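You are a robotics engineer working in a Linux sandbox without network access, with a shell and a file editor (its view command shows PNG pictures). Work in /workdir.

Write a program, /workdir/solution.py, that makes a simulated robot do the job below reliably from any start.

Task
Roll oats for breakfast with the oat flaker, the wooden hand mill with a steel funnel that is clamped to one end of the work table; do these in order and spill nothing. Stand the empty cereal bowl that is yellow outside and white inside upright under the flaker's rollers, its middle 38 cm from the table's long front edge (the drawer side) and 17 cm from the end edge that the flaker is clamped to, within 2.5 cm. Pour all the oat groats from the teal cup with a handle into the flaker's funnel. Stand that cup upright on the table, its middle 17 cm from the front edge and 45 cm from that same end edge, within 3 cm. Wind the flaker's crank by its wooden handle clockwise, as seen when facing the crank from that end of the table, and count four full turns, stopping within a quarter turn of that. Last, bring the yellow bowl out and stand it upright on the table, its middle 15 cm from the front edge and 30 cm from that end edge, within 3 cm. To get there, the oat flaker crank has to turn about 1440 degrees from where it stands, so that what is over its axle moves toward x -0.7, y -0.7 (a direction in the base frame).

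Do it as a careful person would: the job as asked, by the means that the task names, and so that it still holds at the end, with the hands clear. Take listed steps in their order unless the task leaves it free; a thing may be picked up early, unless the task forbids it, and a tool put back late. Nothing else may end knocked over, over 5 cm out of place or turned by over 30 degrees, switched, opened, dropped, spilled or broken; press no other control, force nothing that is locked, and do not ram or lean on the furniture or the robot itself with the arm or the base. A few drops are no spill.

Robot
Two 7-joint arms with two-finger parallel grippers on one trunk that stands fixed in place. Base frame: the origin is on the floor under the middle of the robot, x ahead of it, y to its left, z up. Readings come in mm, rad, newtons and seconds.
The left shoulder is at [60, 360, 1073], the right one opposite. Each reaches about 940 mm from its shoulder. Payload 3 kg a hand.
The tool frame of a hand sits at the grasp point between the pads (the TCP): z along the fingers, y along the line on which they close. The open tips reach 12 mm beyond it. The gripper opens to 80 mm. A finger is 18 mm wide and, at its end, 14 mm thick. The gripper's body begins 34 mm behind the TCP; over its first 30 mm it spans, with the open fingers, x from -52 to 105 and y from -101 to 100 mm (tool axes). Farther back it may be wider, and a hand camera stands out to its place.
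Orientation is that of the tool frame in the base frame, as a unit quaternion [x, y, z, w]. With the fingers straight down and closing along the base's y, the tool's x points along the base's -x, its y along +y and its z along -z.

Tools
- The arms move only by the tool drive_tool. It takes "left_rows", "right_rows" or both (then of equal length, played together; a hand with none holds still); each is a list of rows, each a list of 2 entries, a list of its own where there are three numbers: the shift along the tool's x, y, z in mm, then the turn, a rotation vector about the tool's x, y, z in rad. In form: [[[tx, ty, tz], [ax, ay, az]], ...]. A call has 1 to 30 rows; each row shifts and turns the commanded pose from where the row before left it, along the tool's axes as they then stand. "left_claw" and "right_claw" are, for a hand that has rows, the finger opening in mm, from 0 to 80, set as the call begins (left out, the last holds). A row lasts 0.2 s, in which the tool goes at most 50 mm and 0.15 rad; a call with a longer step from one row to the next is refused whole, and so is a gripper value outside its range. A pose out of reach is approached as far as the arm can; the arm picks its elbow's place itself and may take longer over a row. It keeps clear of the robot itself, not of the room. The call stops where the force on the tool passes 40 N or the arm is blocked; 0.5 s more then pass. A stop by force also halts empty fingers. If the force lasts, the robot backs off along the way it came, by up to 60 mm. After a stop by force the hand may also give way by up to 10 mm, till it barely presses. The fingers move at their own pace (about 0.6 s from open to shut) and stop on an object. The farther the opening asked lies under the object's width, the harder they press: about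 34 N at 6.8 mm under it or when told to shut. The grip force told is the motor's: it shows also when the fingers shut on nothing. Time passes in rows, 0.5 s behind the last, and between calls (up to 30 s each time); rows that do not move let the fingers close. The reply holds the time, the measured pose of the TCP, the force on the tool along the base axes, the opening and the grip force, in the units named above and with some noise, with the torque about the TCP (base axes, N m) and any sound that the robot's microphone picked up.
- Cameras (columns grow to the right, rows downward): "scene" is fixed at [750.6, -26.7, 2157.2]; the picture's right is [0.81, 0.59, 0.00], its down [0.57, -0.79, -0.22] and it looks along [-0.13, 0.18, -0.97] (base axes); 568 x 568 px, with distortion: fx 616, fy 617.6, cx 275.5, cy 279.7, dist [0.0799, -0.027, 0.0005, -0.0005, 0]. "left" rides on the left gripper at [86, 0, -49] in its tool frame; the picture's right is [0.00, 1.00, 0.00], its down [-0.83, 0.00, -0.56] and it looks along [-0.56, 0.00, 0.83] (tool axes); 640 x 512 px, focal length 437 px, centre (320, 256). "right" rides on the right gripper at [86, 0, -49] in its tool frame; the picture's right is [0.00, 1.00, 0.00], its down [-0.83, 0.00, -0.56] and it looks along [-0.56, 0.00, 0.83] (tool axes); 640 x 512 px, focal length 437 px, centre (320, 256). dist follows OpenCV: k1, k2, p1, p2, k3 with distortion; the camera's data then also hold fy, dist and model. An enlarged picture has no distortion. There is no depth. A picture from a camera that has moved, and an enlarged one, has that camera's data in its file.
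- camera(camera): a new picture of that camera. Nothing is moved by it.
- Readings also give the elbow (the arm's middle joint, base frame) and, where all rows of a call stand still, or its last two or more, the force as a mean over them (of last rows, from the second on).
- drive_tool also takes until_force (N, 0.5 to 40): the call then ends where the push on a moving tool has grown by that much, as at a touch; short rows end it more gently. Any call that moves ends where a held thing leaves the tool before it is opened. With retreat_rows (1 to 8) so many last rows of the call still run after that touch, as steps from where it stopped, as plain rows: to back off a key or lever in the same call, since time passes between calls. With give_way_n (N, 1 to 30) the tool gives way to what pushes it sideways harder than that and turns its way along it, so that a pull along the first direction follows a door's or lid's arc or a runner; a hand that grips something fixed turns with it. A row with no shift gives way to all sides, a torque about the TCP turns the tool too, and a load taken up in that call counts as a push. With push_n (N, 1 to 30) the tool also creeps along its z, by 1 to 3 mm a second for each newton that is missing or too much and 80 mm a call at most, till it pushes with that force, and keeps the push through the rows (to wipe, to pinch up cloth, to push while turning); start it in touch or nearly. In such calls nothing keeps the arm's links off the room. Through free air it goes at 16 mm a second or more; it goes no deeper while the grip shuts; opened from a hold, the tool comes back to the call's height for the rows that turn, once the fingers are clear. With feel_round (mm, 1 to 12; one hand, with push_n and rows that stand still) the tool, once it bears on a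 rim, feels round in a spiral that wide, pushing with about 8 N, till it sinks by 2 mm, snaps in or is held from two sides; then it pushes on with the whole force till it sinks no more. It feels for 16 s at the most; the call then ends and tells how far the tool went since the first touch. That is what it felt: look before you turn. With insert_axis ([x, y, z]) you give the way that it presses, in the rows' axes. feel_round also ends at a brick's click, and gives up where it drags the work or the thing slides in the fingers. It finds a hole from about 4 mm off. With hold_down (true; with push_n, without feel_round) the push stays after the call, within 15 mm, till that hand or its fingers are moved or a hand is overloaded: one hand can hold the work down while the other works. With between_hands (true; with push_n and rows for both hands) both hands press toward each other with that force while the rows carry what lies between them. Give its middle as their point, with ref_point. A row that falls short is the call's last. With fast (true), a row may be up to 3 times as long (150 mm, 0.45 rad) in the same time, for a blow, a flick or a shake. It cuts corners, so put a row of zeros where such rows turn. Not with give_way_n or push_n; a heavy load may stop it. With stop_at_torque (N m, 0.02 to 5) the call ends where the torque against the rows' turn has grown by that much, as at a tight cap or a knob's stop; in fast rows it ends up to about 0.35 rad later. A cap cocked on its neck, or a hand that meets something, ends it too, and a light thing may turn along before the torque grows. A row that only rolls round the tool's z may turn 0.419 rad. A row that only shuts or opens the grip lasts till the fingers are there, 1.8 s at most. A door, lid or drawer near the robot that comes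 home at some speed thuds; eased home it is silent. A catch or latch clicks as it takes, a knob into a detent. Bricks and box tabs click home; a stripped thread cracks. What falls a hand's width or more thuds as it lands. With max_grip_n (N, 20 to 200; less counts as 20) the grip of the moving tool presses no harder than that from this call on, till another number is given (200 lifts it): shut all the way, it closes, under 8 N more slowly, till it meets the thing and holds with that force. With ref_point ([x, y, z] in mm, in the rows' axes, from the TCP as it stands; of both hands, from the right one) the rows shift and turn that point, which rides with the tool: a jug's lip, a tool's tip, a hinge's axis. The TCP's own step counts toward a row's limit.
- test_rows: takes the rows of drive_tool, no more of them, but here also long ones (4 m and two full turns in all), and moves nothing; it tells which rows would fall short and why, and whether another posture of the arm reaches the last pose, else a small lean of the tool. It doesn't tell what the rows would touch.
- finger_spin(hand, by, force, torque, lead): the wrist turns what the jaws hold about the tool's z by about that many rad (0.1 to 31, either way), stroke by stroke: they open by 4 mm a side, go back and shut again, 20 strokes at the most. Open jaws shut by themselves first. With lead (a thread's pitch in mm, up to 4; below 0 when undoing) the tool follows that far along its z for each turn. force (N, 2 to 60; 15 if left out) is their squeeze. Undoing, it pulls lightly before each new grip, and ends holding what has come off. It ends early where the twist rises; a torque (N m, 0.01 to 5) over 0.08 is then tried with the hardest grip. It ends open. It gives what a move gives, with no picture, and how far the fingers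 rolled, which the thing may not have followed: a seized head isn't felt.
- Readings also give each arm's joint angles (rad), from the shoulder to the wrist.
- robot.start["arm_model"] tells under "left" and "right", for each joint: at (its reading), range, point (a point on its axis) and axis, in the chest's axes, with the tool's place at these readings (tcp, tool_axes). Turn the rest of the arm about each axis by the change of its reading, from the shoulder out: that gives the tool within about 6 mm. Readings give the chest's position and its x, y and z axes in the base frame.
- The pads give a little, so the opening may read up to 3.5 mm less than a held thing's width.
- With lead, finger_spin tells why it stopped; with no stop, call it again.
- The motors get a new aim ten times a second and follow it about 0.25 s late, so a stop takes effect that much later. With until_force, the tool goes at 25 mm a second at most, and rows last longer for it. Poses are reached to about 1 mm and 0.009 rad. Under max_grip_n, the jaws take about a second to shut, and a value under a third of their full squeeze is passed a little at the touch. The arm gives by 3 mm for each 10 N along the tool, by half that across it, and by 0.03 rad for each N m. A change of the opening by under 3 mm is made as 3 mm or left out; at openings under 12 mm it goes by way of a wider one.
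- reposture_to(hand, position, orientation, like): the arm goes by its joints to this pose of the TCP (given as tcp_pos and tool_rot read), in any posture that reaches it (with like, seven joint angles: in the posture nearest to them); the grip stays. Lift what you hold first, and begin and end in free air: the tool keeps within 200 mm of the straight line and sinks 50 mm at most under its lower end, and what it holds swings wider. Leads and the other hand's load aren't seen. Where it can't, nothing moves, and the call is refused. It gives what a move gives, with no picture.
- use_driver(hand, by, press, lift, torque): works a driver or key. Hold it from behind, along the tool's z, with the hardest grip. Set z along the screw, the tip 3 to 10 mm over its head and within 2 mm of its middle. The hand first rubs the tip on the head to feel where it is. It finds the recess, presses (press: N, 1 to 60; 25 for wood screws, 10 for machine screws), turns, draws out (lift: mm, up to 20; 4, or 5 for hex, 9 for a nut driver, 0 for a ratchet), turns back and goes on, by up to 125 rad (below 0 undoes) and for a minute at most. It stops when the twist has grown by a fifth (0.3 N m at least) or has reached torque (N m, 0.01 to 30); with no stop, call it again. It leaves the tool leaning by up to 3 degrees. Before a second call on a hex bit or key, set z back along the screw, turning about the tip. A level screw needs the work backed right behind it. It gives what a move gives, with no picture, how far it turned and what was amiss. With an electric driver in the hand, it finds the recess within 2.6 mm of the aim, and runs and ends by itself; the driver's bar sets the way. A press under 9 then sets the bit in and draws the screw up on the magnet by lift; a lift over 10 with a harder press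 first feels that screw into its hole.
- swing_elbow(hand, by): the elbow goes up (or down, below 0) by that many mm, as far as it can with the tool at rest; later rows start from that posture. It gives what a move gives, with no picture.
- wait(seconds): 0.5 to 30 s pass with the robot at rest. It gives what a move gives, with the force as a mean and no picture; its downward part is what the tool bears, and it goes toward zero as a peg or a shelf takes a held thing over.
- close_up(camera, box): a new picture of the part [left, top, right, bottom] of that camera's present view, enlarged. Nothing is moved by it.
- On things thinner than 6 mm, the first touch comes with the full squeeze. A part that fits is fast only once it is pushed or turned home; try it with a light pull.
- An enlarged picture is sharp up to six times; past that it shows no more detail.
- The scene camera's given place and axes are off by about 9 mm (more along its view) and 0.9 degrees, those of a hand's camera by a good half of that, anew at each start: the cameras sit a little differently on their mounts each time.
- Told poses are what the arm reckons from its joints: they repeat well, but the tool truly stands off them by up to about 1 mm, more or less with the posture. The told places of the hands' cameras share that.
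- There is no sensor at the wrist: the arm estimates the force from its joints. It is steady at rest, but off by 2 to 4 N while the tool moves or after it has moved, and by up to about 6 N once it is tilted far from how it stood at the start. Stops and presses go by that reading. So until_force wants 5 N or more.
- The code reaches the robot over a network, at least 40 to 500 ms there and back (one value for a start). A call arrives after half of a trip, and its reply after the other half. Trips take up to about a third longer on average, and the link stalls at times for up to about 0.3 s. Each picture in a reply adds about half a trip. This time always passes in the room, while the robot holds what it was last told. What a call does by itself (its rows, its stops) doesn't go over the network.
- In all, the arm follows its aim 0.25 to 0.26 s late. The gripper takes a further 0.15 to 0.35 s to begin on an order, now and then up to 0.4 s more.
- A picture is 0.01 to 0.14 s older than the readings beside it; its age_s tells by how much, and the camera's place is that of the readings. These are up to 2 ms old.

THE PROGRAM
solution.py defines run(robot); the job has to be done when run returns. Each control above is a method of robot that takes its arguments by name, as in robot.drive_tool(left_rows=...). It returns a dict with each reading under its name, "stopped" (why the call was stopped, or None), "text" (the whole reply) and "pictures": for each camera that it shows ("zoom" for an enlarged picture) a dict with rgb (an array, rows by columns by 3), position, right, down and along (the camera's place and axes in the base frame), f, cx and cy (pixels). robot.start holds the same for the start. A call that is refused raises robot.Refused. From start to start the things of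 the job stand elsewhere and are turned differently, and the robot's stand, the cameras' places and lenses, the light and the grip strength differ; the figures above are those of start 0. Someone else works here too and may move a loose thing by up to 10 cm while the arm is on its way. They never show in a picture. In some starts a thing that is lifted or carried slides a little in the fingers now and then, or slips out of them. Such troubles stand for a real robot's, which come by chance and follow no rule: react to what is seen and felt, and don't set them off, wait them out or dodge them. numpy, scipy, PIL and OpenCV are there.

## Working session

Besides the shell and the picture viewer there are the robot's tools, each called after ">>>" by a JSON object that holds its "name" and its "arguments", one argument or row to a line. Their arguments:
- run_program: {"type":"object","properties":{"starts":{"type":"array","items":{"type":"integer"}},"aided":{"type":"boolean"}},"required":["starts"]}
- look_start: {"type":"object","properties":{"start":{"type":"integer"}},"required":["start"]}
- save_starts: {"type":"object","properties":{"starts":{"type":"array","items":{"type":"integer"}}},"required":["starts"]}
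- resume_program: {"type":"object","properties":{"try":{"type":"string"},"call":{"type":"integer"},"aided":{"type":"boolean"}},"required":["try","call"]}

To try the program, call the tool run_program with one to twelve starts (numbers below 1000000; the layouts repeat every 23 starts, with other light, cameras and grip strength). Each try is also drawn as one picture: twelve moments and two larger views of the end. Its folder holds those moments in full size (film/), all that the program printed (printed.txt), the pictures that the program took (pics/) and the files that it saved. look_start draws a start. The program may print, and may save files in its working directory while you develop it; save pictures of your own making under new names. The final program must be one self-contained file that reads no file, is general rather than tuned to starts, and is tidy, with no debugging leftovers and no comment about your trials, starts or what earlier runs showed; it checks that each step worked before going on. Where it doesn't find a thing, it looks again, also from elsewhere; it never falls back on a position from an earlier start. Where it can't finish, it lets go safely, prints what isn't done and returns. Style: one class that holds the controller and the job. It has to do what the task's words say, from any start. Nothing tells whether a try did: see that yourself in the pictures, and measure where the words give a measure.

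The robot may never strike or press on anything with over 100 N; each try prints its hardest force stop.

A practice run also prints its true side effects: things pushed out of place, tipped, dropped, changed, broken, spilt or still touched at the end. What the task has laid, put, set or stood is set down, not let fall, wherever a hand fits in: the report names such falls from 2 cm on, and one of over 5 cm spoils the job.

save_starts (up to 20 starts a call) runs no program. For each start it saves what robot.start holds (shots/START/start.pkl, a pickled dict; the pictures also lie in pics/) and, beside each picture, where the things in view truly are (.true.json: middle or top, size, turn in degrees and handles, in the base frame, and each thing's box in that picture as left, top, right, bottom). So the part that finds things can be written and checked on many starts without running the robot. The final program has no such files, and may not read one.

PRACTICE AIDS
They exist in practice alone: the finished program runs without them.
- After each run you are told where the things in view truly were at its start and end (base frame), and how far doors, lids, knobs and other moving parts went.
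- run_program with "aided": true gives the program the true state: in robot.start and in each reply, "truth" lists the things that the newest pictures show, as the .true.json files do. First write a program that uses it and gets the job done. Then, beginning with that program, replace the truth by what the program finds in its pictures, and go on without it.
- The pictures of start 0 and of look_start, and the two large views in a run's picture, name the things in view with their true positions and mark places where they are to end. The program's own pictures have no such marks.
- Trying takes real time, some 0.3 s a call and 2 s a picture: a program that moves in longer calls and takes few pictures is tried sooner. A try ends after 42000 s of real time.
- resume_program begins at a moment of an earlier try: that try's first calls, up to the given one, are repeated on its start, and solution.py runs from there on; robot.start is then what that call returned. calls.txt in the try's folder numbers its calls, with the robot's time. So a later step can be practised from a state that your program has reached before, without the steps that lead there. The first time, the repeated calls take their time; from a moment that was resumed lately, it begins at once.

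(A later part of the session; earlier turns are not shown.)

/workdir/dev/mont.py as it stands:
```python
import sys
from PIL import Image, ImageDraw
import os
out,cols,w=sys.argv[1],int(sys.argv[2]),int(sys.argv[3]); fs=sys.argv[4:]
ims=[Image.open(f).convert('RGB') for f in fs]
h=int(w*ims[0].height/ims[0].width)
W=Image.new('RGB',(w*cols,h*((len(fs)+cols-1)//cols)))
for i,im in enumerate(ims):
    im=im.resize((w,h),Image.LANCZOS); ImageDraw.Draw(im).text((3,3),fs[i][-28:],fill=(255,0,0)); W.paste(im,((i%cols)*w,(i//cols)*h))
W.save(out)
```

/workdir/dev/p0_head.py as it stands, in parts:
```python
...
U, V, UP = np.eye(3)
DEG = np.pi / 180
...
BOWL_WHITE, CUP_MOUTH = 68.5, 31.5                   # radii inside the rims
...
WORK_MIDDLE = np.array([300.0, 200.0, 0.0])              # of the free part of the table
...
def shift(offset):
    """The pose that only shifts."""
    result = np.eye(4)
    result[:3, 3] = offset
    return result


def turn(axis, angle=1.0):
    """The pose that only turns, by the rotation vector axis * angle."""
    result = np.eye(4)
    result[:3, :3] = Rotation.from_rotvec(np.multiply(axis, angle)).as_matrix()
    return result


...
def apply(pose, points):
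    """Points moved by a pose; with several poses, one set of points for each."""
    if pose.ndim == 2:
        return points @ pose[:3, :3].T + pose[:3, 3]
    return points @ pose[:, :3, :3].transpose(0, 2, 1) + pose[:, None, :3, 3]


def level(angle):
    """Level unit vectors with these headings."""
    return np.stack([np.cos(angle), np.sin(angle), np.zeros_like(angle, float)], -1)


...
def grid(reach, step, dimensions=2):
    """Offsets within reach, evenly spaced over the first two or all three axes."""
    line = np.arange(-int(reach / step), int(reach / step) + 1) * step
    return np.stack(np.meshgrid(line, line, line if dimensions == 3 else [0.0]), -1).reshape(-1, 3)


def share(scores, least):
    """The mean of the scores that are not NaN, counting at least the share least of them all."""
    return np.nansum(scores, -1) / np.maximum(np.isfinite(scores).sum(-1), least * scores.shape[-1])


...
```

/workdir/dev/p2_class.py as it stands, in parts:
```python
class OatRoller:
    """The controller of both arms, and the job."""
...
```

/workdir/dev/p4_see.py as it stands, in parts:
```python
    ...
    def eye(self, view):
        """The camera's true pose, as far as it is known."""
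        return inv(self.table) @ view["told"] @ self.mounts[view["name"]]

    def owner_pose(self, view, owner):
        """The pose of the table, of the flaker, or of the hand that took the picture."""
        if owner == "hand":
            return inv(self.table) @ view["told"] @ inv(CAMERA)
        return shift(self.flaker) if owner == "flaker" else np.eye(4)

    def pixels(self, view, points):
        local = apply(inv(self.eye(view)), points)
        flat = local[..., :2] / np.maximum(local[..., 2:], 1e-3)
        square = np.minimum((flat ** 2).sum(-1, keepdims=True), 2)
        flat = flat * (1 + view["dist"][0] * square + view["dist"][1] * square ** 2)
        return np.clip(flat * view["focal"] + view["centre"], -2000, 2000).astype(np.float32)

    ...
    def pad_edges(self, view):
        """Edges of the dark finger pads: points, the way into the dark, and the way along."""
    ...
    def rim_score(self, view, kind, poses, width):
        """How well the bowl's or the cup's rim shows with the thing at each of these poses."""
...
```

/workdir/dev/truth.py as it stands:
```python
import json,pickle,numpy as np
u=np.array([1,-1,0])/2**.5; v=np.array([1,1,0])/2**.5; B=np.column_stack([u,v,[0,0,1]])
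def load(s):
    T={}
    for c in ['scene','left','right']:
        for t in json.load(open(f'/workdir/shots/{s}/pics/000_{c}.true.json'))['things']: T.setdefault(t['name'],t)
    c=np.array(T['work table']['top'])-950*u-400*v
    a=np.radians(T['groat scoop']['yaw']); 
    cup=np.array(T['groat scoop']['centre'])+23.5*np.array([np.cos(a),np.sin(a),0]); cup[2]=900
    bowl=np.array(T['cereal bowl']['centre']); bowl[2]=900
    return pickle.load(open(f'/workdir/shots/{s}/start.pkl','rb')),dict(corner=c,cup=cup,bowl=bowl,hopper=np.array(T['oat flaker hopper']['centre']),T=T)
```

>>> {"name": "run_program", "arguments": {
  "starts": [1],
  "aided": true
}}

```text
start 1: the program ran to its end; ended at 93 s after 58 calls; force stops 0; side effects: none; picture: runs/007_start1/film.png
truly, at the start (base frame, mm): cereal bowl middle [422.0, -84.0, 930.0], turned 42.0 degrees; work table top [1188.0, -438.0, 900.0], turned -45.0 degrees; groat scoop middle [521.0, -164.0, 935.0], turned -135.0 degrees; oat flaker hopper middle [573.0, 177.0, 1171.0], turned -135.0 degrees; oat flaker crank middle [475.0, 273.0, 1014.0], turned to 0.0 degrees (shut 0.0, open 360.0)
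truly, at the end (base frame, mm): cereal bowl middle [422.0, -84.0, 930.0], turned 42.0 degrees; work table top [1188.0, -438.0, 900.0], turned -45.0 degrees; groat scoop middle [521.0, -164.0, 935.0], turned -135.0 degrees; oat flaker hopper middle [573.0, 177.0, 1171.0], turned -135.0 degrees; oat flaker crank middle [475.0, 273.0, 1014.0], turned to 0.0 degrees (shut 0.0, open 360.0)
truly, parts that move: oat flaker crank turns from 0 (shut) to 360 (open) degrees: 0 at the start, 0 to 0 on the way, 0 at the end; left work table drawer slides from 0 (shut) to 429 (open) mm: 0 at the start, 0 to 0 on the way, 0 at the end
 6.  -1. ]
#28 t44 sight scene cup False 0.45 (281.0,101.5,0.0 h0 t0.0)  TRUE [284.6 122.1  35. ] h90 t0 ERR [ 16.2 -15.7  -0.8]
#28 t44 plan transfer ('right', 0.69, '(170.0,380.0,0.0 h-30 t0.0)') 2s
#31 t51 sight right bowl False 0.43 (42.0,166.0,0.0 h0 t0.0)  TRUE [158.  108.7  30. ] h-93 t0 ERR [-118.9   65.3   -1. ]
#34 t54 sight scene bowl True 0.81 (157.0,107.5,0.0 h0 t0.0)  TRUE [158.  108.7  30. ] h-93 t0 ERR [-4.6  5.5 -1. ]
#34 t54 sight scene cup False 0.44 (281.0,102.0,0.0 h0 t0.0)  TRUE [284.6 122.1  35. ] h90 t0 ERR [ 16.2 -15.2  -0.8]
#34 t54 plan transfer ('right', 0.69, '(170.0,380.0,0.0 h-30 t0.0)') 2s
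#37 t61 sight right bowl False 0.43 (42.0,166.5,0.0 h0 t0.0)  TRUE [158.  108.7  30. ] h-93 t0 ERR [-118.9   65.8   -1. ]
#40 t64 sight scene bowl True 0.81 (157.0,107.5,0.0 h0 t0.0)  TRUE [158.  108.7  30. ] h-93 t0 ERR [-4.6  5.5 -1. ]
#40 t64 sight scene cup False 0.44 (281.0,101.5,0.0 h0 t0.0)  TRUE [284.6 122.1  35. ] h90 t0 ERR [ 16.2 -15.7  -0.8]
#40 t64 plan transfer ('right', 0.69, '(170.0,380.0,0.0 h-30 t0.0)') 2s
#43 t71 sight right bowl False 0.43 (42.5,166.0,0.0 h0 t0.0)  TRUE [158.  108.7  30. ] h-93 t0 ERR [-118.4   65.3   -1. ]
#46 t74 sight scene bowl True 0.81 (157.0,108.0,0.0 h0 t0.0)  TRUE [158.  108.7  30. ] h-93 t0 ERR [-4.6  6.  -1. ]
#46 t74 sight scene cup False 0.44 (280.5,101.5,0.0 h0 t0.0)  TRUE [284.6 122.1  35. ] h90 t0 ERR [ 15.7 -15.7  -0.8]
#46 t74 plan transfer ('right', 0.69, '(170.0,380.0,0.0 h-30 t0.0)') 2s
#49 t81 sight right bowl False 0.44 (34.0,171.5,0.0 h0 t0.0)  TRUE [158.  108.7  30. ] h-93 t0 ERR [-126.9   70.9   -1. ]
#52 t84 sight scene bowl True 0.81 (157.0,107.5,0.0 h0 t0.0)  TRUE [158.  108.7  30. ] h-93 t0 ERR [-4.6  5.5 -1. ]
#52 t84 sight scene cup False 0.44 (281.5,102.0,0.0 h0 t0.0)  TRUE [284.6 122.1  35. ] h90 t0 ERR [ 16.7 -15.2  -0.8]
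#52 t84 plan transfer ('right', 0.69, '(170.0,380.0,0.0 h-30 t0.0)') 2s
#55 t90 sight right bowl False 0.43 (42.5,166.0,0.0 h0 t0.0)  TRUE [158.  108.7  30. ] h-93 t0 ERR [-118.4   65.3   -1. ]
#58 t93 sight scene bowl True 0.81 (157.0,107.5,0.0 h0 t0.0)  TRUE [158.  108.7  30. ] h-93 t0 ERR [-4.6  5.5 -1. ]
#58 t93 sight scene cup False 0.43 (281.0,101.5,0.0 h0 t0.0)  TRUE [284.6 122.1  35. ] h90 t0 ERR [ 16.2 -15.7  -0.8]
Stopped: the bowl could not be brought to its place. Not done: standing the bowl under the rollers; pouring the groats into the funnel; standing the cup at its place; winding the crank; bringing the bowl out.
#58 t93 end 185s real
```

```bash
cd /workdir; head -22 runs/007_start1/printed.txt | cut -c1-220; ls runs/007_start1/pics/*.png | head -14; python dev/mont.py /tmp/m.png 3 560 $(ls runs/007_start1/pics/*.png | sed -n '4,9p')
```

```text
#0 t0 funnel scene [(0.53, [68.0, 320.0]), (0.26, [132.0, 356.0]), (0.13, [180.0, -4.0])]
#6 t9 funnel left [(0.85, [80.0, 392.0]), (0.15, [92.0, 446.0])]
#12 t17 adjust 5 {'table': 0.84, 'flaker': 0.99, 'hand': 0.65} [235.7 -39.2 900.7] -45.53 [ 80.6 390.    0. ] TABLE ERR [-5.4  8.6  0.7] -0.53 FLAKER ERR [-1.2 -2.1  0.7]
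#14 t20 adjust 6 {'table': 0.82, 'flaker': 0.86, 'hand': 0.81} [236.  -39.7 899.2] -45.66 [ 79.9 390.6   0. ] TABLE ERR [-4.8  8.5 -0.8] -0.66 FLAKER ERR [-0.4 -1.9 -0.8]
#16 t23 sight scene bowl True 0.81 (157.0,108.0,0.0 h0 t0.0)  TRUE [158.  108.7  30. ] h-93 t0 ERR [-4.6  6.  -1. ]
#16 t23 sight scene cup False 0.43 (281.0,101.5,0.0 h0 t0.0)  TRUE [284.6 122.1  35. ] h90 t0 ERR [ 16.2 -15.7  -0.8]
#16 t23 plan transfer ('right', 0.69, '(170.0,380.0,0.0 h-30 t0.0)') 2s
#19 t31 sight right bowl False 0.43 (34.0,170.5,0.0 h0 t0.0)  TRUE [158.  108.7  30. ] h-93 t0 ERR [-126.9   69.9   -1. ]
#22 t34 sight scene bowl True 0.81 (157.0,107.5,0.0 h0 t0.0)  TRUE [158.  108.7  30. ] h-93 t0 ERR [-4.6  5.5 -1. ]
#22 t34 sight scene cup False 0.42 (281.0,101.5,0.0 h0 t0.0)  TRUE [284.6 122.1  35. ] h90 t0 ERR [ 16.2 -15.7  -0.8]
#22 t34 plan transfer ('right', 0.69, '(170.0,380.0,0.0 h-30 t0.0)') 2s
#25 t40 sight right bowl False 0.45 (42.0,167.0,0.0 h0 t0.0)  TRUE [158.  108.7  30. ] h-93 t0 ERR [-118.9   66.3   -1. ]
#28 t44 sight scene bowl True 0.81 (157.0,108.0,0.0 h0 t0.0)  TRUE [158.  108.7  30. ] h-93 t0 ERR [-4.6  6.  -1. ]
#28 t44 sight scene cup False 0.45 (281.0,101.5,0.0 h0 t0.0)  TRUE [284.6 122.1  35. ] h90 t0 ERR [ 16.2 -15.7  -0.8]
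#28 t44 plan transfer ('right', 0.69, '(170.0,380.0,0.0 h-30 t0.0)') 2s
#31 t51 sight right bowl False 0.43 (42.0,166.0,0.0 h0 t0.0)  TRUE [158.  108.7  30. ] h-93 t0 ERR [-118.9   65.3   -1. ]
#34 t54 sight scene bowl True 0.81 (157.0,107.5,0.0 h0 t0.0)  TRUE [158.  108.7  30. ] h-93 t0 ERR [-4.6  5.5 -1. ]
#34 t54 sight scene cup False 0.44 (281.0,102.0,0.0 h0 t0.0)  TRUE [284.6 122.1  35. ] h90 t0 ERR [ 16.2 -15.2  -0.8]
#34 t54 plan transfer ('right', 0.69, '(170.0,380.0,0.0 h-30 t0.0)') 2s
#37 t61 sight right bowl False 0.43 (42.0,166.5,0.0 h0 t0.0)  TRUE [158.  108.7  30. ] h-93 t0 ERR [-118.9   65.8   -1. ]
#40 t64 sight scene bowl True 0.81 (157.0,107.5,0.0 h0 t0.0)  TRUE [158.  108.7  30. ] h-93 t0 ERR [-4.6  5.5 -1. ]
#40 t64 sight scene cup False 0.44 (281.0,101.5,0.0 h0 t0.0)  TRUE [284.6 122.1  35. ] h90 t0 ERR [ 16.2 -15.7  -0.8]
runs/007_start1/pics/000_left.png
runs/007_start1/pics/000_right.png
runs/007_start1/pics/000_scene.png
runs/007_start1/pics/007_left.png
runs/007_start1/pics/011_scene.png
runs/007_start1/pics/013_right.png
runs/007_start1/pics/017_left.png
runs/007_start1/pics/019_scene.png
runs/007_start1/pics/023_right.png
runs/007_start1/pics/026_scene.png
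runs/007_start1/pics/030_right.png
runs/007_start1/pics/033_scene.png
runs/007_start1/pics/037_right.png
runs/007_start1/pics/040_scene.png
```

View /tmp/m.png

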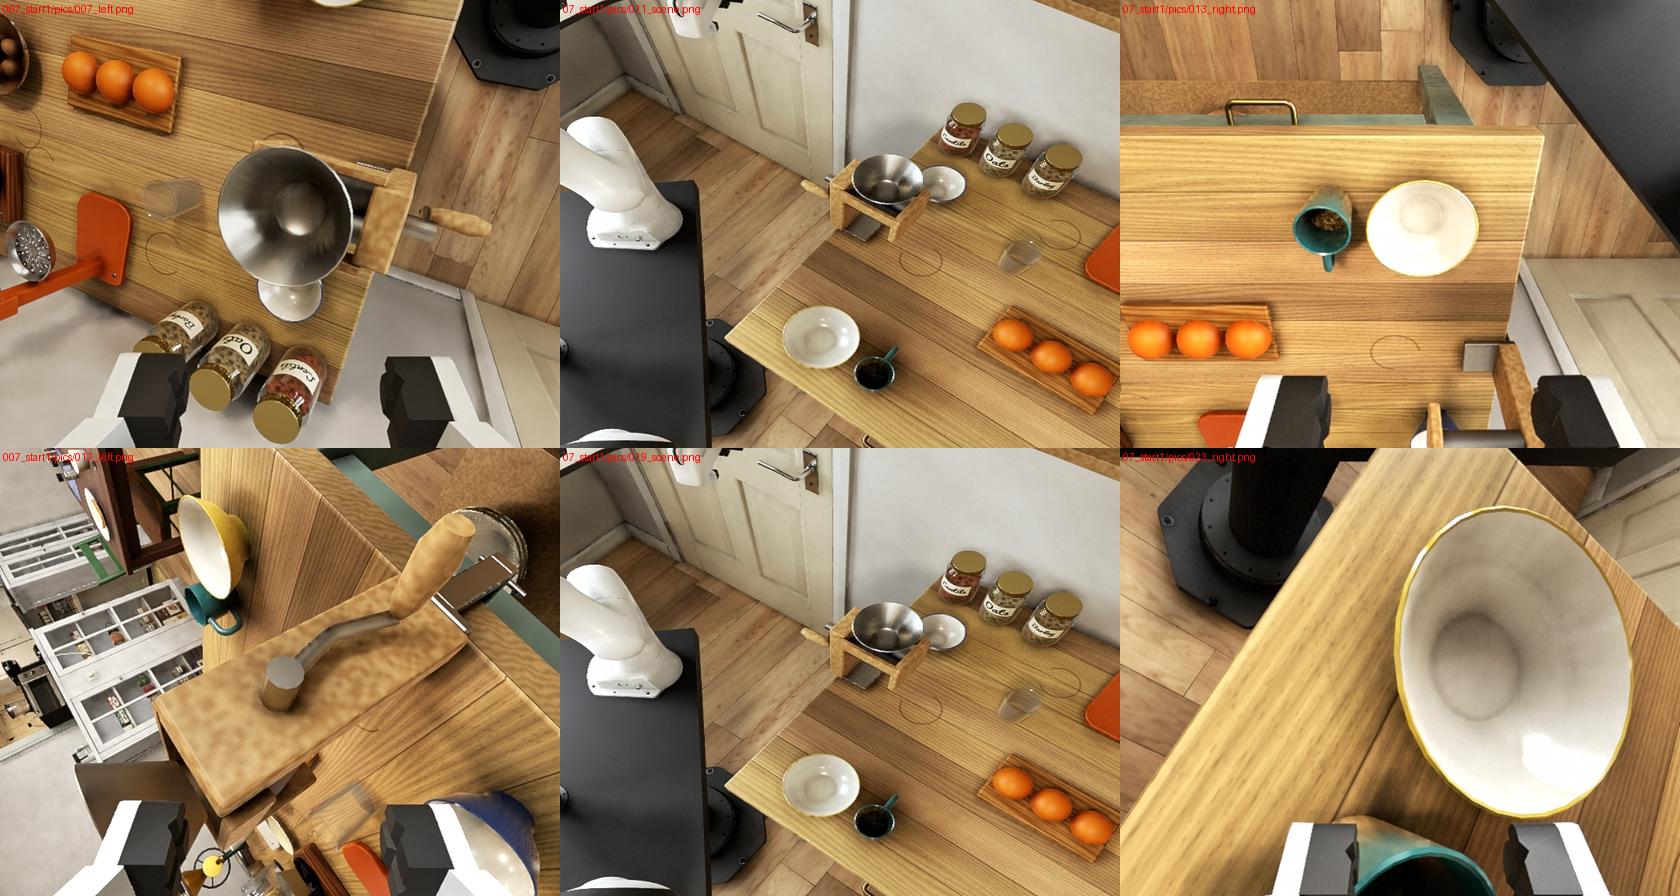

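```bash
cd /workdir; cat > dev/rl.py <<'EOF'
import sys,json,pickle,glob,copy,time,os; sys.path.insert(0,'/workdir/dev')
import numpy as np
from PIL import Image
exec(''.join(open(f'/workdir/dev/{n}.py').read()+'\n' for n in('p0_head','p2_class','p3_move','p4_see','p5_job')))
np.set_printoptions(suppress=True,precision=1,linewidth=220)
class Rb: Refused=Exception
class Run:
    def __init__(s,d):
        s.d=d=glob.glob(f'/workdir/runs/{int(d):03d}_*')[0] if str(d).isdigit() else d
        L=pickle.load(open(d+'/log.pkl','rb')); s.__dict__.update(L)
        s.files=sorted(f for f in glob.glob(d+'/pics/*.png') if '/000_' not in f); k=0
        for sn in s.snaps:
            if sn['n']==0: sn['file']=f"{d}/pics/000_{sn['name']}.png"
            else:
                sn['file']=s.files[k] if k<len(s.files) else None; k+=1
    def obj(s,i):
        r=Rb(); r.start=s.start; o=OatRoller(r); o.__dict__.update(copy.deepcopy(s.snaps[i]['self'])); return o
    def view(s,i,o):
        sn=s.snaps[i]; keep=o.state; o.state=sn['self']['state']
        rgb=np.array(Image.open(sn['file']).convert('RGB')); v=o.view(sn['name'],dict(sn['picture'],rgb=rgb)); v['rgb']=rgb; o.state=keep; return v
    def true(s,i,o,kind):
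        t=s.snaps[i]['truth'][{'bowl':'cereal bowl','cup':'groat scoop'}[kind]]
        P=shift(t['centre'])@turn(UP,(t['yaw']+180)*DEG)@shift([-23.5,0,-35] if kind=='cup' else [0,0,-29.8])
        return inv(o.table)@P
def draw(o,v,sets,sc=2):
    im=cv2.resize(v['rgb'],None,fx=sc,fy=sc,interpolation=cv2.INTER_CUBIC)
    for pts,c in sets:
        for x,y in o.pixels(v,np.array(pts,float)): cv2.circle(im,(int((x+.5)*sc),int((y+.5)*sc)),max(1,sc//2+0),c,-1)
    return im
def sheet(ims,cols,out='/tmp/m.png',w=None):
    h=max(i.shape[0] for i in ims); W=max(i.shape[1] for i in ims)
    S=np.zeros((h*((len(ims)+cols-1)//cols),W*cols,3),np.uint8)
    for k,i in enumerate(ims): S[k//cols*h:k//cols*h+i.shape[0],k%cols*W:k%cols*W+i.shape[1]]=i
    im=Image.fromarray(S)
    if w: im=im.resize((w,int(w*im.height/im.width)),Image.LANCZOS)
    im.save(out)
ring=level(np.arange(72)*5*DEG)
EOF
cat > /tmp/a.py <<'EOF'
exec(open('/workdir/dev/rl.py').read())
R=Run(7)
for i,s in enumerate(R.snaps[:10]): print(i,s['n'],s['name'],s['by'],s['file'][-14:])
o=R.obj(8); print({k:(m[:3,3],Rotation.from_matrix(m[:3,:3]).as_rotvec()/DEG) for k,m in o.mounts.items()})
ims=[]
for i in (3,4,5,6,0,8):
    v=R.view(i,o); E=inv(o.table)@R.T
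    ed=np.array([[u,0,z] for u in range(0,700,20) for z in(0,-44)]+[[0,w,z] for w in range(0,700,20) for z in(0,-44)],float)
    b=R.true(8,o,'bowl'); c=R.true(8,o,'cup')
    ims.append(draw(o,v,[(ed,(255,0,0)),(apply(E,ed),(0,0,255)),(apply(b,ring*BOWL_WHITE+UP*59.5),(0,0,255)),(apply(c,ring*34.3+UP*70),(255,0,255))]))
sheet(ims,3,w=2400)
EOF
python /tmp/a.py
```

```text
0 0 right ['survey', 'run', 'run', '<module>'] /000_right.png
1 0 left ['survey', 'run', 'run', '<module>'] s/000_left.png
2 0 scene ['survey', 'run', 'run', '<module>'] /000_scene.png
3 6 left ['look_at', 'survey_from_near', 'survey', 'run'] s/007_left.png
4 9 scene ['survey_from_near', 'survey', 'run', 'run'] /011_scene.png
5 11 right ['look_at', 'survey_from_near', 'survey', 'run'] /013_right.png
6 14 left ['look_at', 'look_at_crank', 'survey_from_near', 'survey'] s/017_left.png
7 16 scene ['glances', 'locate', 'stand', '<lambda>'] /019_scene.png
8 19 right ['pick', 'transfer', 'stand', '<lambda>'] /023_right.png
9 22 scene ['glances', 'locate', 'stand', '<lambda>'] /026_scene.png
{'scene': (array([-1. ,  0.2,  4.5]), array([-0.1, -0.1,  0.2])), 'right': (array([-3.4, -9.5, -1.9]), array([-0.3,  0.1,  0.1])), 'left': (array([-2.9, -3.1,  3. ]), array([-0.7,  0.8, -0.6]))}
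```

View /tmp/m.png

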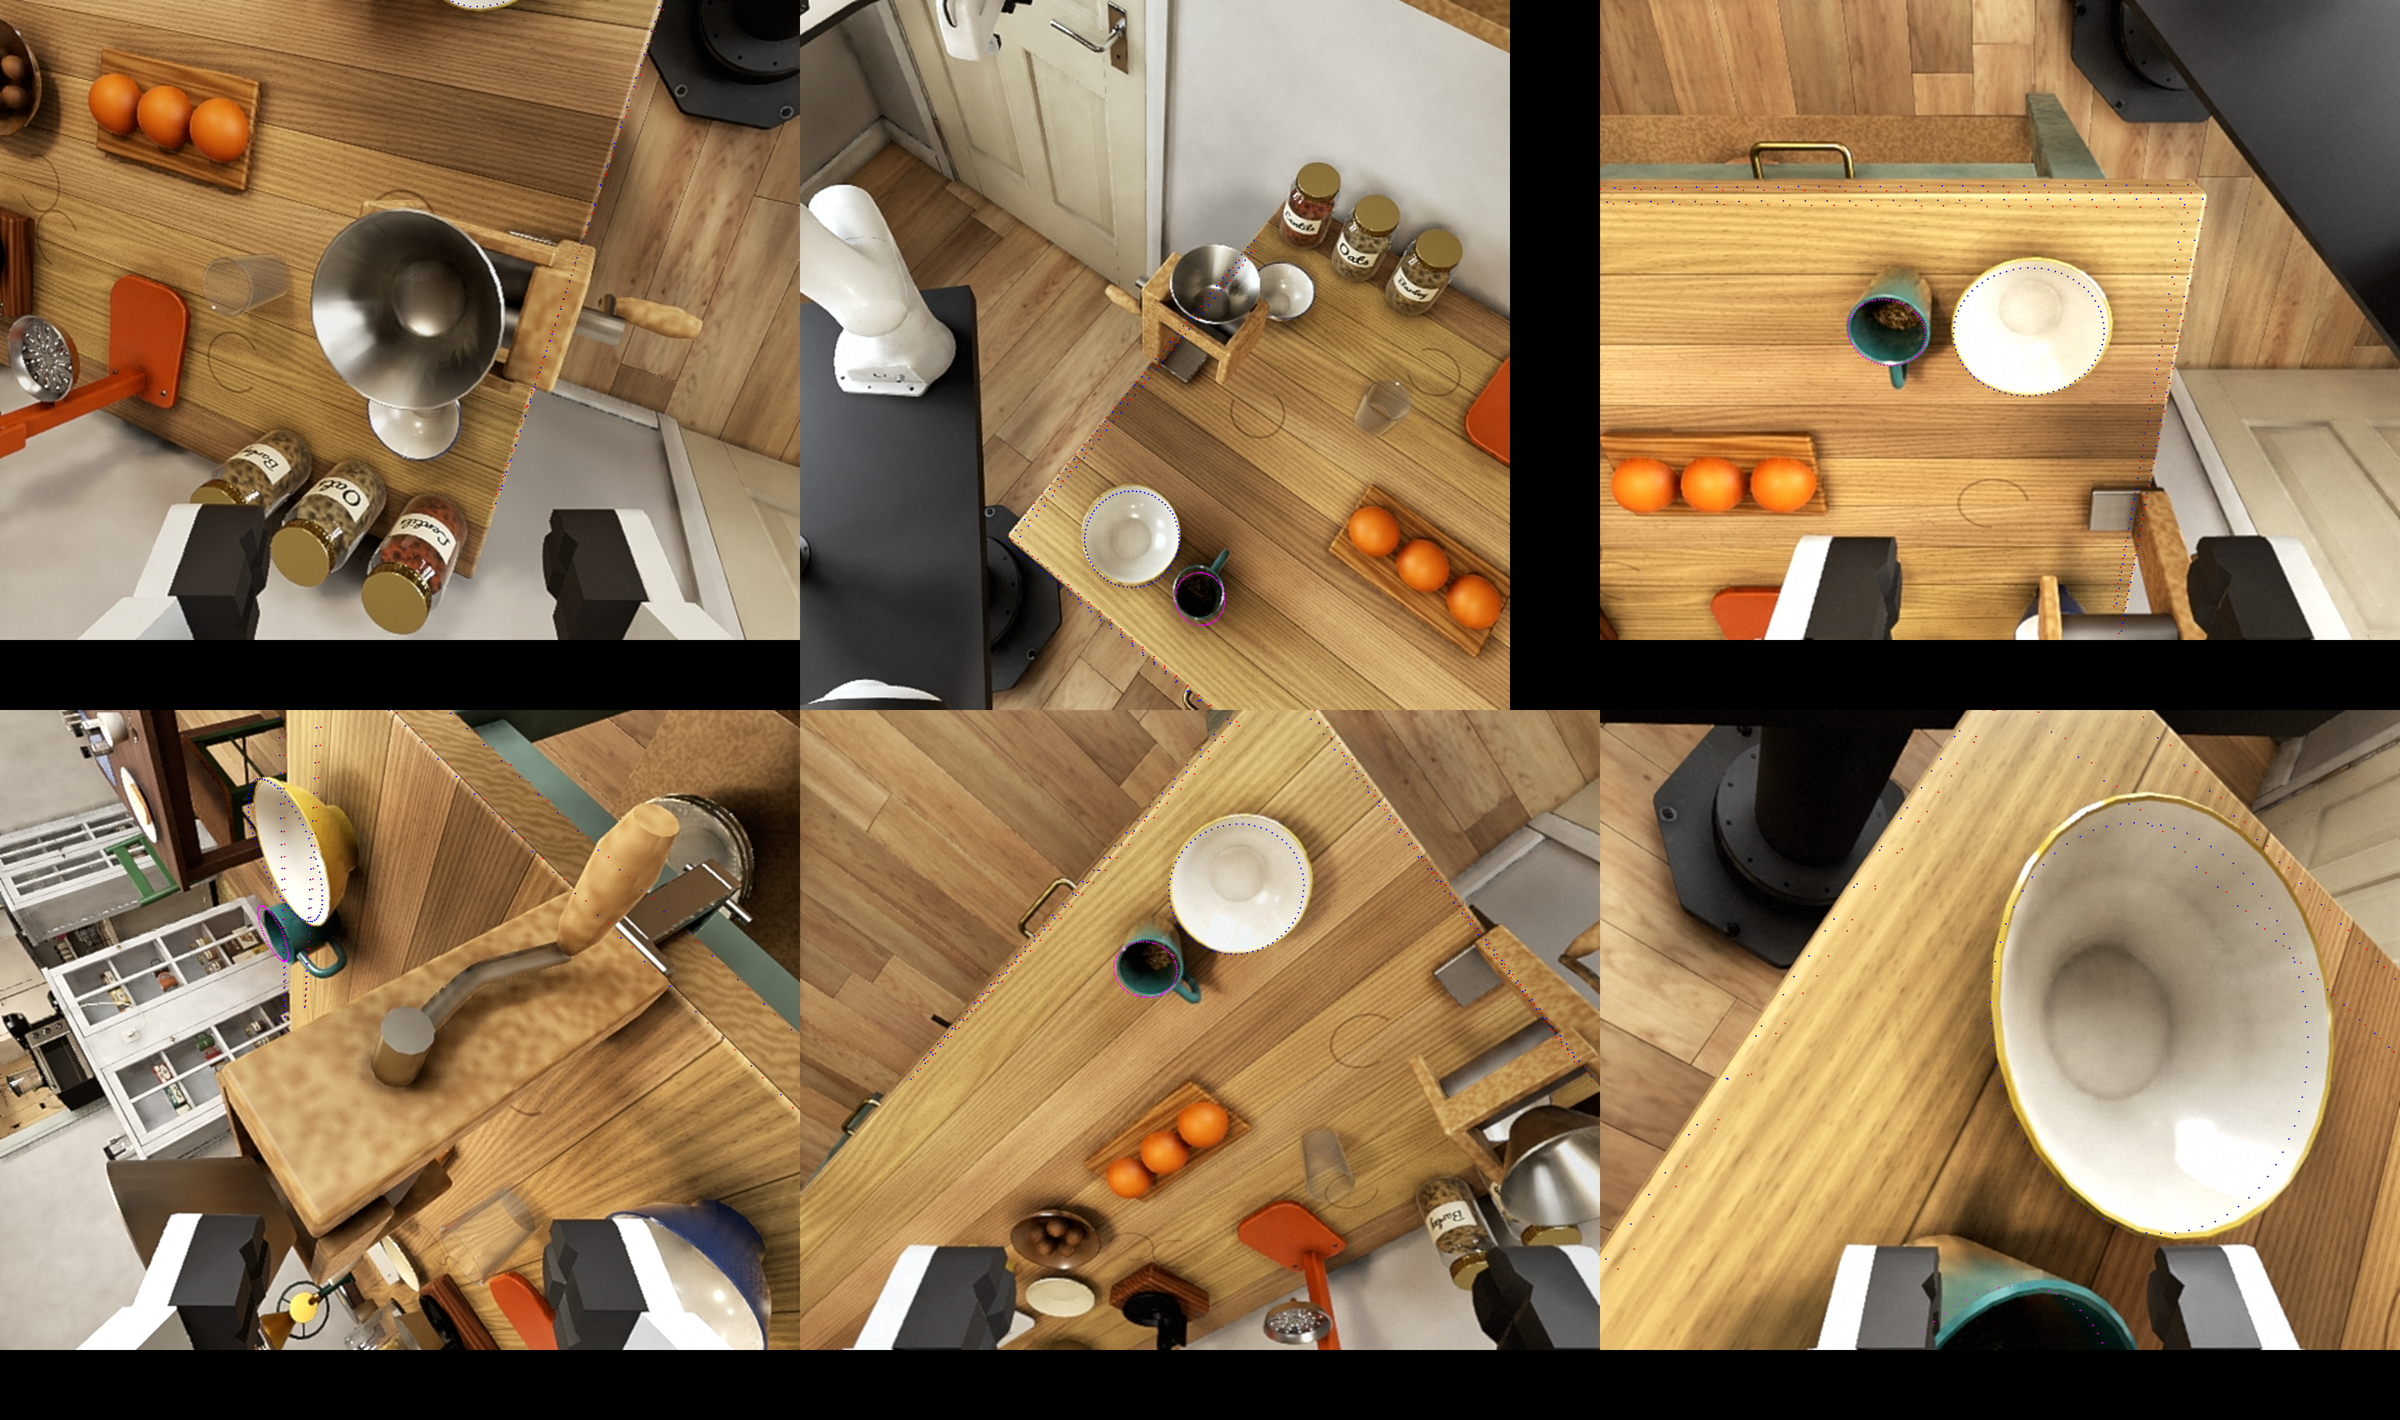

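```bash
cd /workdir; cat > /tmp/a.py <<'EOF'
exec(open('/workdir/dev/rl.py').read())
R=Run(7)
o=R.obj(8); o3=R.obj(3); print(o3.mounts['right'][:3,3],o3.mounts['left'][:3,3])
ims=[]
for i in (0,5,8,1,3,6):
    v=R.view(i,o); P=apply(o.owner_pose(v,'hand'),o.pad_edges(v)[0])
    im=draw(o,v,[(P,(255,0,0))],3)
    ims.append(im[3*370:])
    print(v['opening'],v['focal'],v['centre'])
sheet(ims,1,w=1500)
EOF
python /tmp/a.py
```

```text
[-3.3 -8.6 -2.1] [-1.1 -2.1  3.2]
80.1 [436.8 436.8] [319.5 255.5]
50.1 [436.8 436.8] [319.5 255.5]
36.0 [436.8 436.8] [319.5 255.5]
80.1 [436.8 436.8] [319.5 255.5]
50.1 [436.8 436.8] [319.5 255.5]
50.1 [436.8 436.8] [319.5 255.5]
```

View /tmp/m.png

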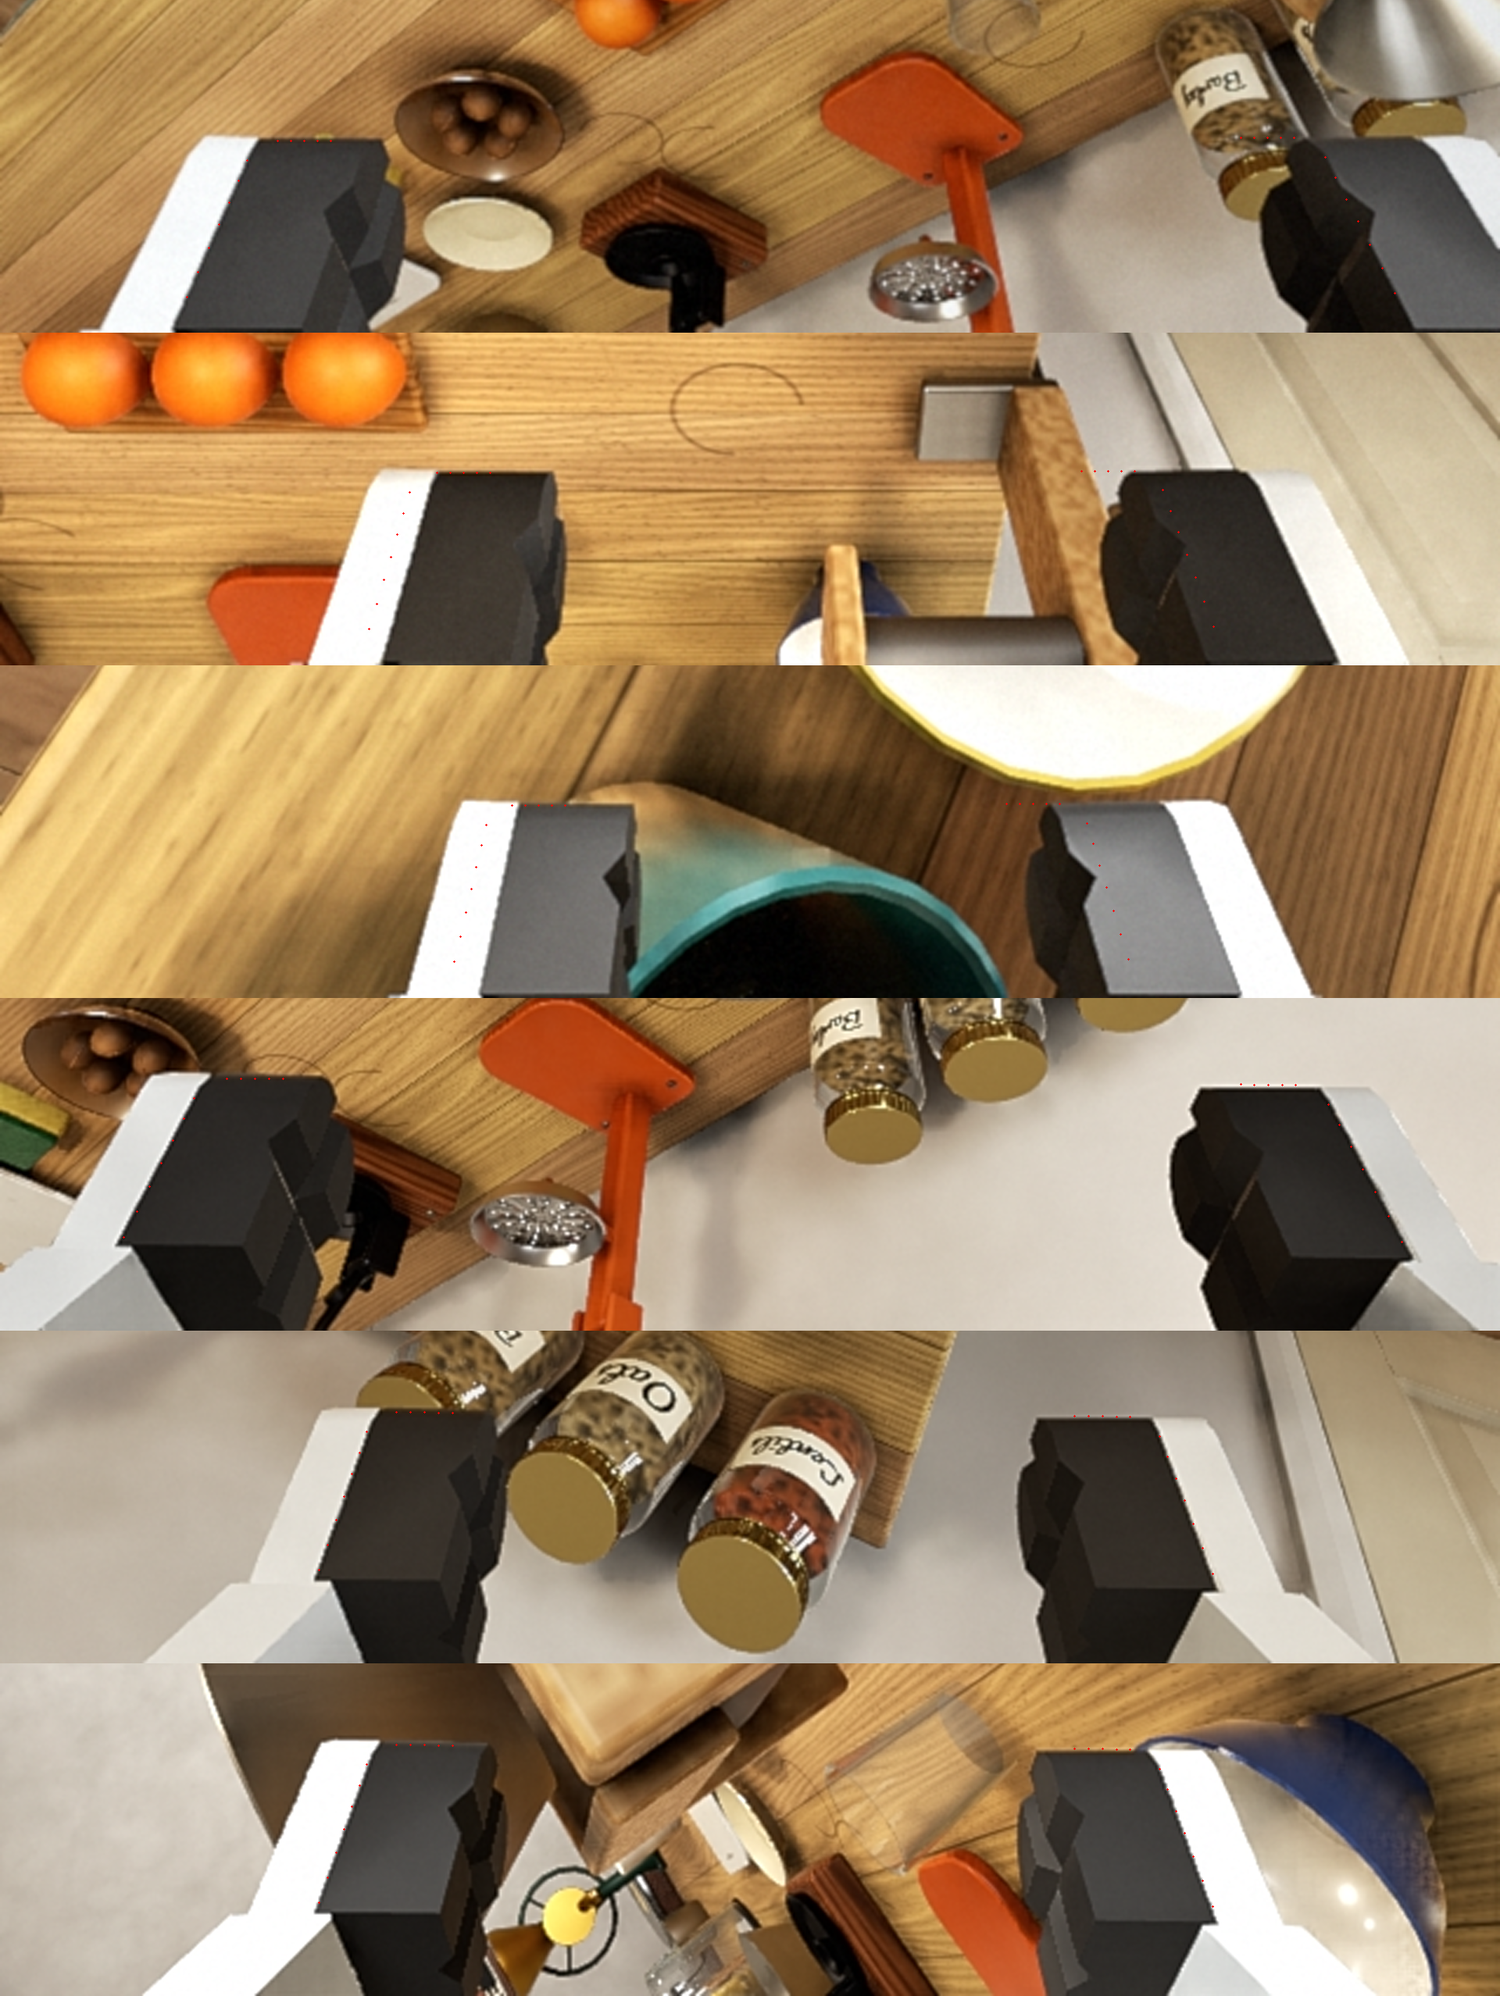

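```bash
cd /workdir; cat > dev/off5.py <<'EOF'
exec(open('/workdir/dev/rl.py').read())
import truth as TR
crops=[]
for s in range(40):
    d,t=TR.load(s); r=Rb(); r.start=d; o=OatRoller(r); o.table=shift(t['corner'])@turn(UP,-45*DEG)
    v=o.view('scene',d['pictures']['scene']); v['rgb']=np.asarray(d['pictures']['scene']['rgb']); out=f'{s:2d} '
    for k in ('bowl','cup'):
        c=apply(inv(o.table),t[k]); G=grid(400,4)+WORK_MIDDLE; poses=np.tile(np.eye(4),(len(G),1,1)); poses[:,:3,3]=G
        sc=share(o.rim_score(v,k,poses,3.0),0.6); near=norm(G-c,axis=1)<40
        j=np.where(near,-1,sc).argmax(); out+=f'| {k} {sc[near].max():.2f} false {sc[j]:.2f} {G[j][:2]} '
    x,y=o.pixels(v,c[None]+UP*70)[0].astype(int); im=np.pad(v['rgb'],((100,100),(100,100),(0,0)))[y+65:y+135,x+65:x+135]
    crops.append(cv2.resize(im,(210,210),interpolation=cv2.INTER_CUBIC)); print(out)
sheet(crops,8)
EOF
OMP_NUM_THREADS=1 python dev/off5.py
```

```text
 0 | bowl 0.93 false 0.39 [572. 348.] | cup 0.25 false 0.28 [416. 108.] 
 1 | bowl 0.90 false 0.42 [ -4. -20.] | cup 0.44 false 0.21 [176. 148.] 
 2 | bowl 0.88 false 0.45 [ -96. -128.] | cup 0.30 false 0.27 [436.  64.] 
 3 | bowl 0.91 false 0.35 [-100.   36.] | cup 0.44 false 0.24 [132. 584.] 
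 4 | bowl 0.83 false 0.36 [112. 552.] | cup 0.23 false 0.23 [176. 212.] 
 5 | bowl 0.91 false 0.42 [ 12. -88.] | cup 0.41 false 0.25 [424. 216.] 
 6 | bowl 0.88 false 0.38 [ -88. -152.] | cup 0.46 false 0.23 [216. 200.] 
 7 | bowl 0.88 false 0.35 [468. 208.] | cup 0.43 false 0.23 [216. 568.] 
 8 | bowl 0.86 false 0.37 [ 28. -12.] | cup 0.40 false 0.24 [132. 580.] 
 9 | bowl 0.94 false 0.36 [112. 552.] | cup 0.43 false 0.24 [112. 136.] 
10 | bowl 0.91 false 0.31 [696. 348.] | cup 0.33 false 0.23 [160. 140.] 
11 | bowl 0.86 false 0.37 [584. 264.] | cup 0.66 false 0.24 [364. 316.] 
12 | bowl 0.85 false 0.46 [156. 596.] | cup 0.47 false 0.20 [188. 600.] 
13 | bowl 0.72 false 0.35 [ 216. -120.] | cup 0.32 false 0.21 [252. 600.] 
14 | bowl 0.94 false 0.43 [  28. -136.] | cup 0.41 false 0.23 [388. 296.] 
15 | bowl 0.70 false 0.39 [ 96. -52.] | cup 0.58 false 0.22 [ 92. 600.] 
16 | bowl 0.91 false 0.43 [660. 392.] | cup 0.48 false 0.24 [448. 160.] 
17 | bowl 0.93 false 0.43 [-100.   16.] | cup 0.57 false 0.24 [360. 164.] 
18 | bowl 0.81 false 0.38 [ -48. -124.] | cup 0.28 false 0.20 [160. 156.] 
19 | bowl 0.84 false 0.47 [  -4. -156.] | cup 0.57 false 0.21 [212. 580.] 
20 | bowl 0.86 false 0.36 [-100. -104.] | cup 0.39 false 0.26 [232. 568.] 
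21 | bowl 0.84 false 0.38 [ -8. -56.] | cup 0.41 false 0.23 [232. 596.] 
22 | bowl 0.88 false 0.41 [ -80. -108.] | cup 0.44 false 0.24 [224. 580.] 
23 | bowl 0.94 false 0.43 [116. 540.] | cup 0.44 false 0.21 [120. 560.] 
24 | bowl 0.95 false 0.38 [132. 584.] | cup 0.30 false 0.25 [176. 152.] 
25 | bowl 0.93 false 0.37 [ 60. 568.] | cup 0.48 false 0.29 [440.  24.] 
26 | bowl 0.87 false 0.38 [  92. -160.] | cup 0.36 false 0.27 [208. 140.] 
27 | bowl 0.88 false 0.40 [ -76. -156.] | cup 0.32 false 0.23 [136. 576.] 
28 | bowl 0.80 false 0.45 [  36. -140.] | cup 0.33 false 0.24 [228. 240.] 
29 | bowl 0.86 false 0.38 [176. 592.] | cup 0.33 false 0.24 [204. 220.] 
30 | bowl 0.81 false 0.38 [660. 224.] | cup 0.42 false 0.23 [248. 596.] 
31 | bowl 0.89 false 0.35 [ -60. -192.] | cup 0.30 false 0.27 [268. 232.] 
32 | bowl 0.89 false 0.36 [576. 444.] | cup 0.27 false 0.24 [292. 248.] 
33 | bowl 0.84 false 0.38 [ 76. 528.] | cup 0.35 false 0.21 [204. 580.] 
34 | bowl 0.90 false 0.37 [ 160. -168.] | cup 0.52 false 0.24 [320. 320.] 
35 | bowl 0.77 false 0.37 [472. 460.] | cup 0.44 false 0.26 [352. 104.] 
36 | bowl 0.73 false 0.38 [ 48. 536.] | cup 0.51 false 0.21 [208. 596.] 
37 | bowl 0.87 false 0.44 [ -16. -160.] | cup 0.36 false 0.26 [200. 584.] 
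38 | bowl 0.88 false 0.44 [136. -88.] | cup 0.40 false 0.24 [652. 328.] 
39 | bowl 0.83 false 0.31 [172. 588.] | cup 0.26 false 0.24 [464. 152.] 
```

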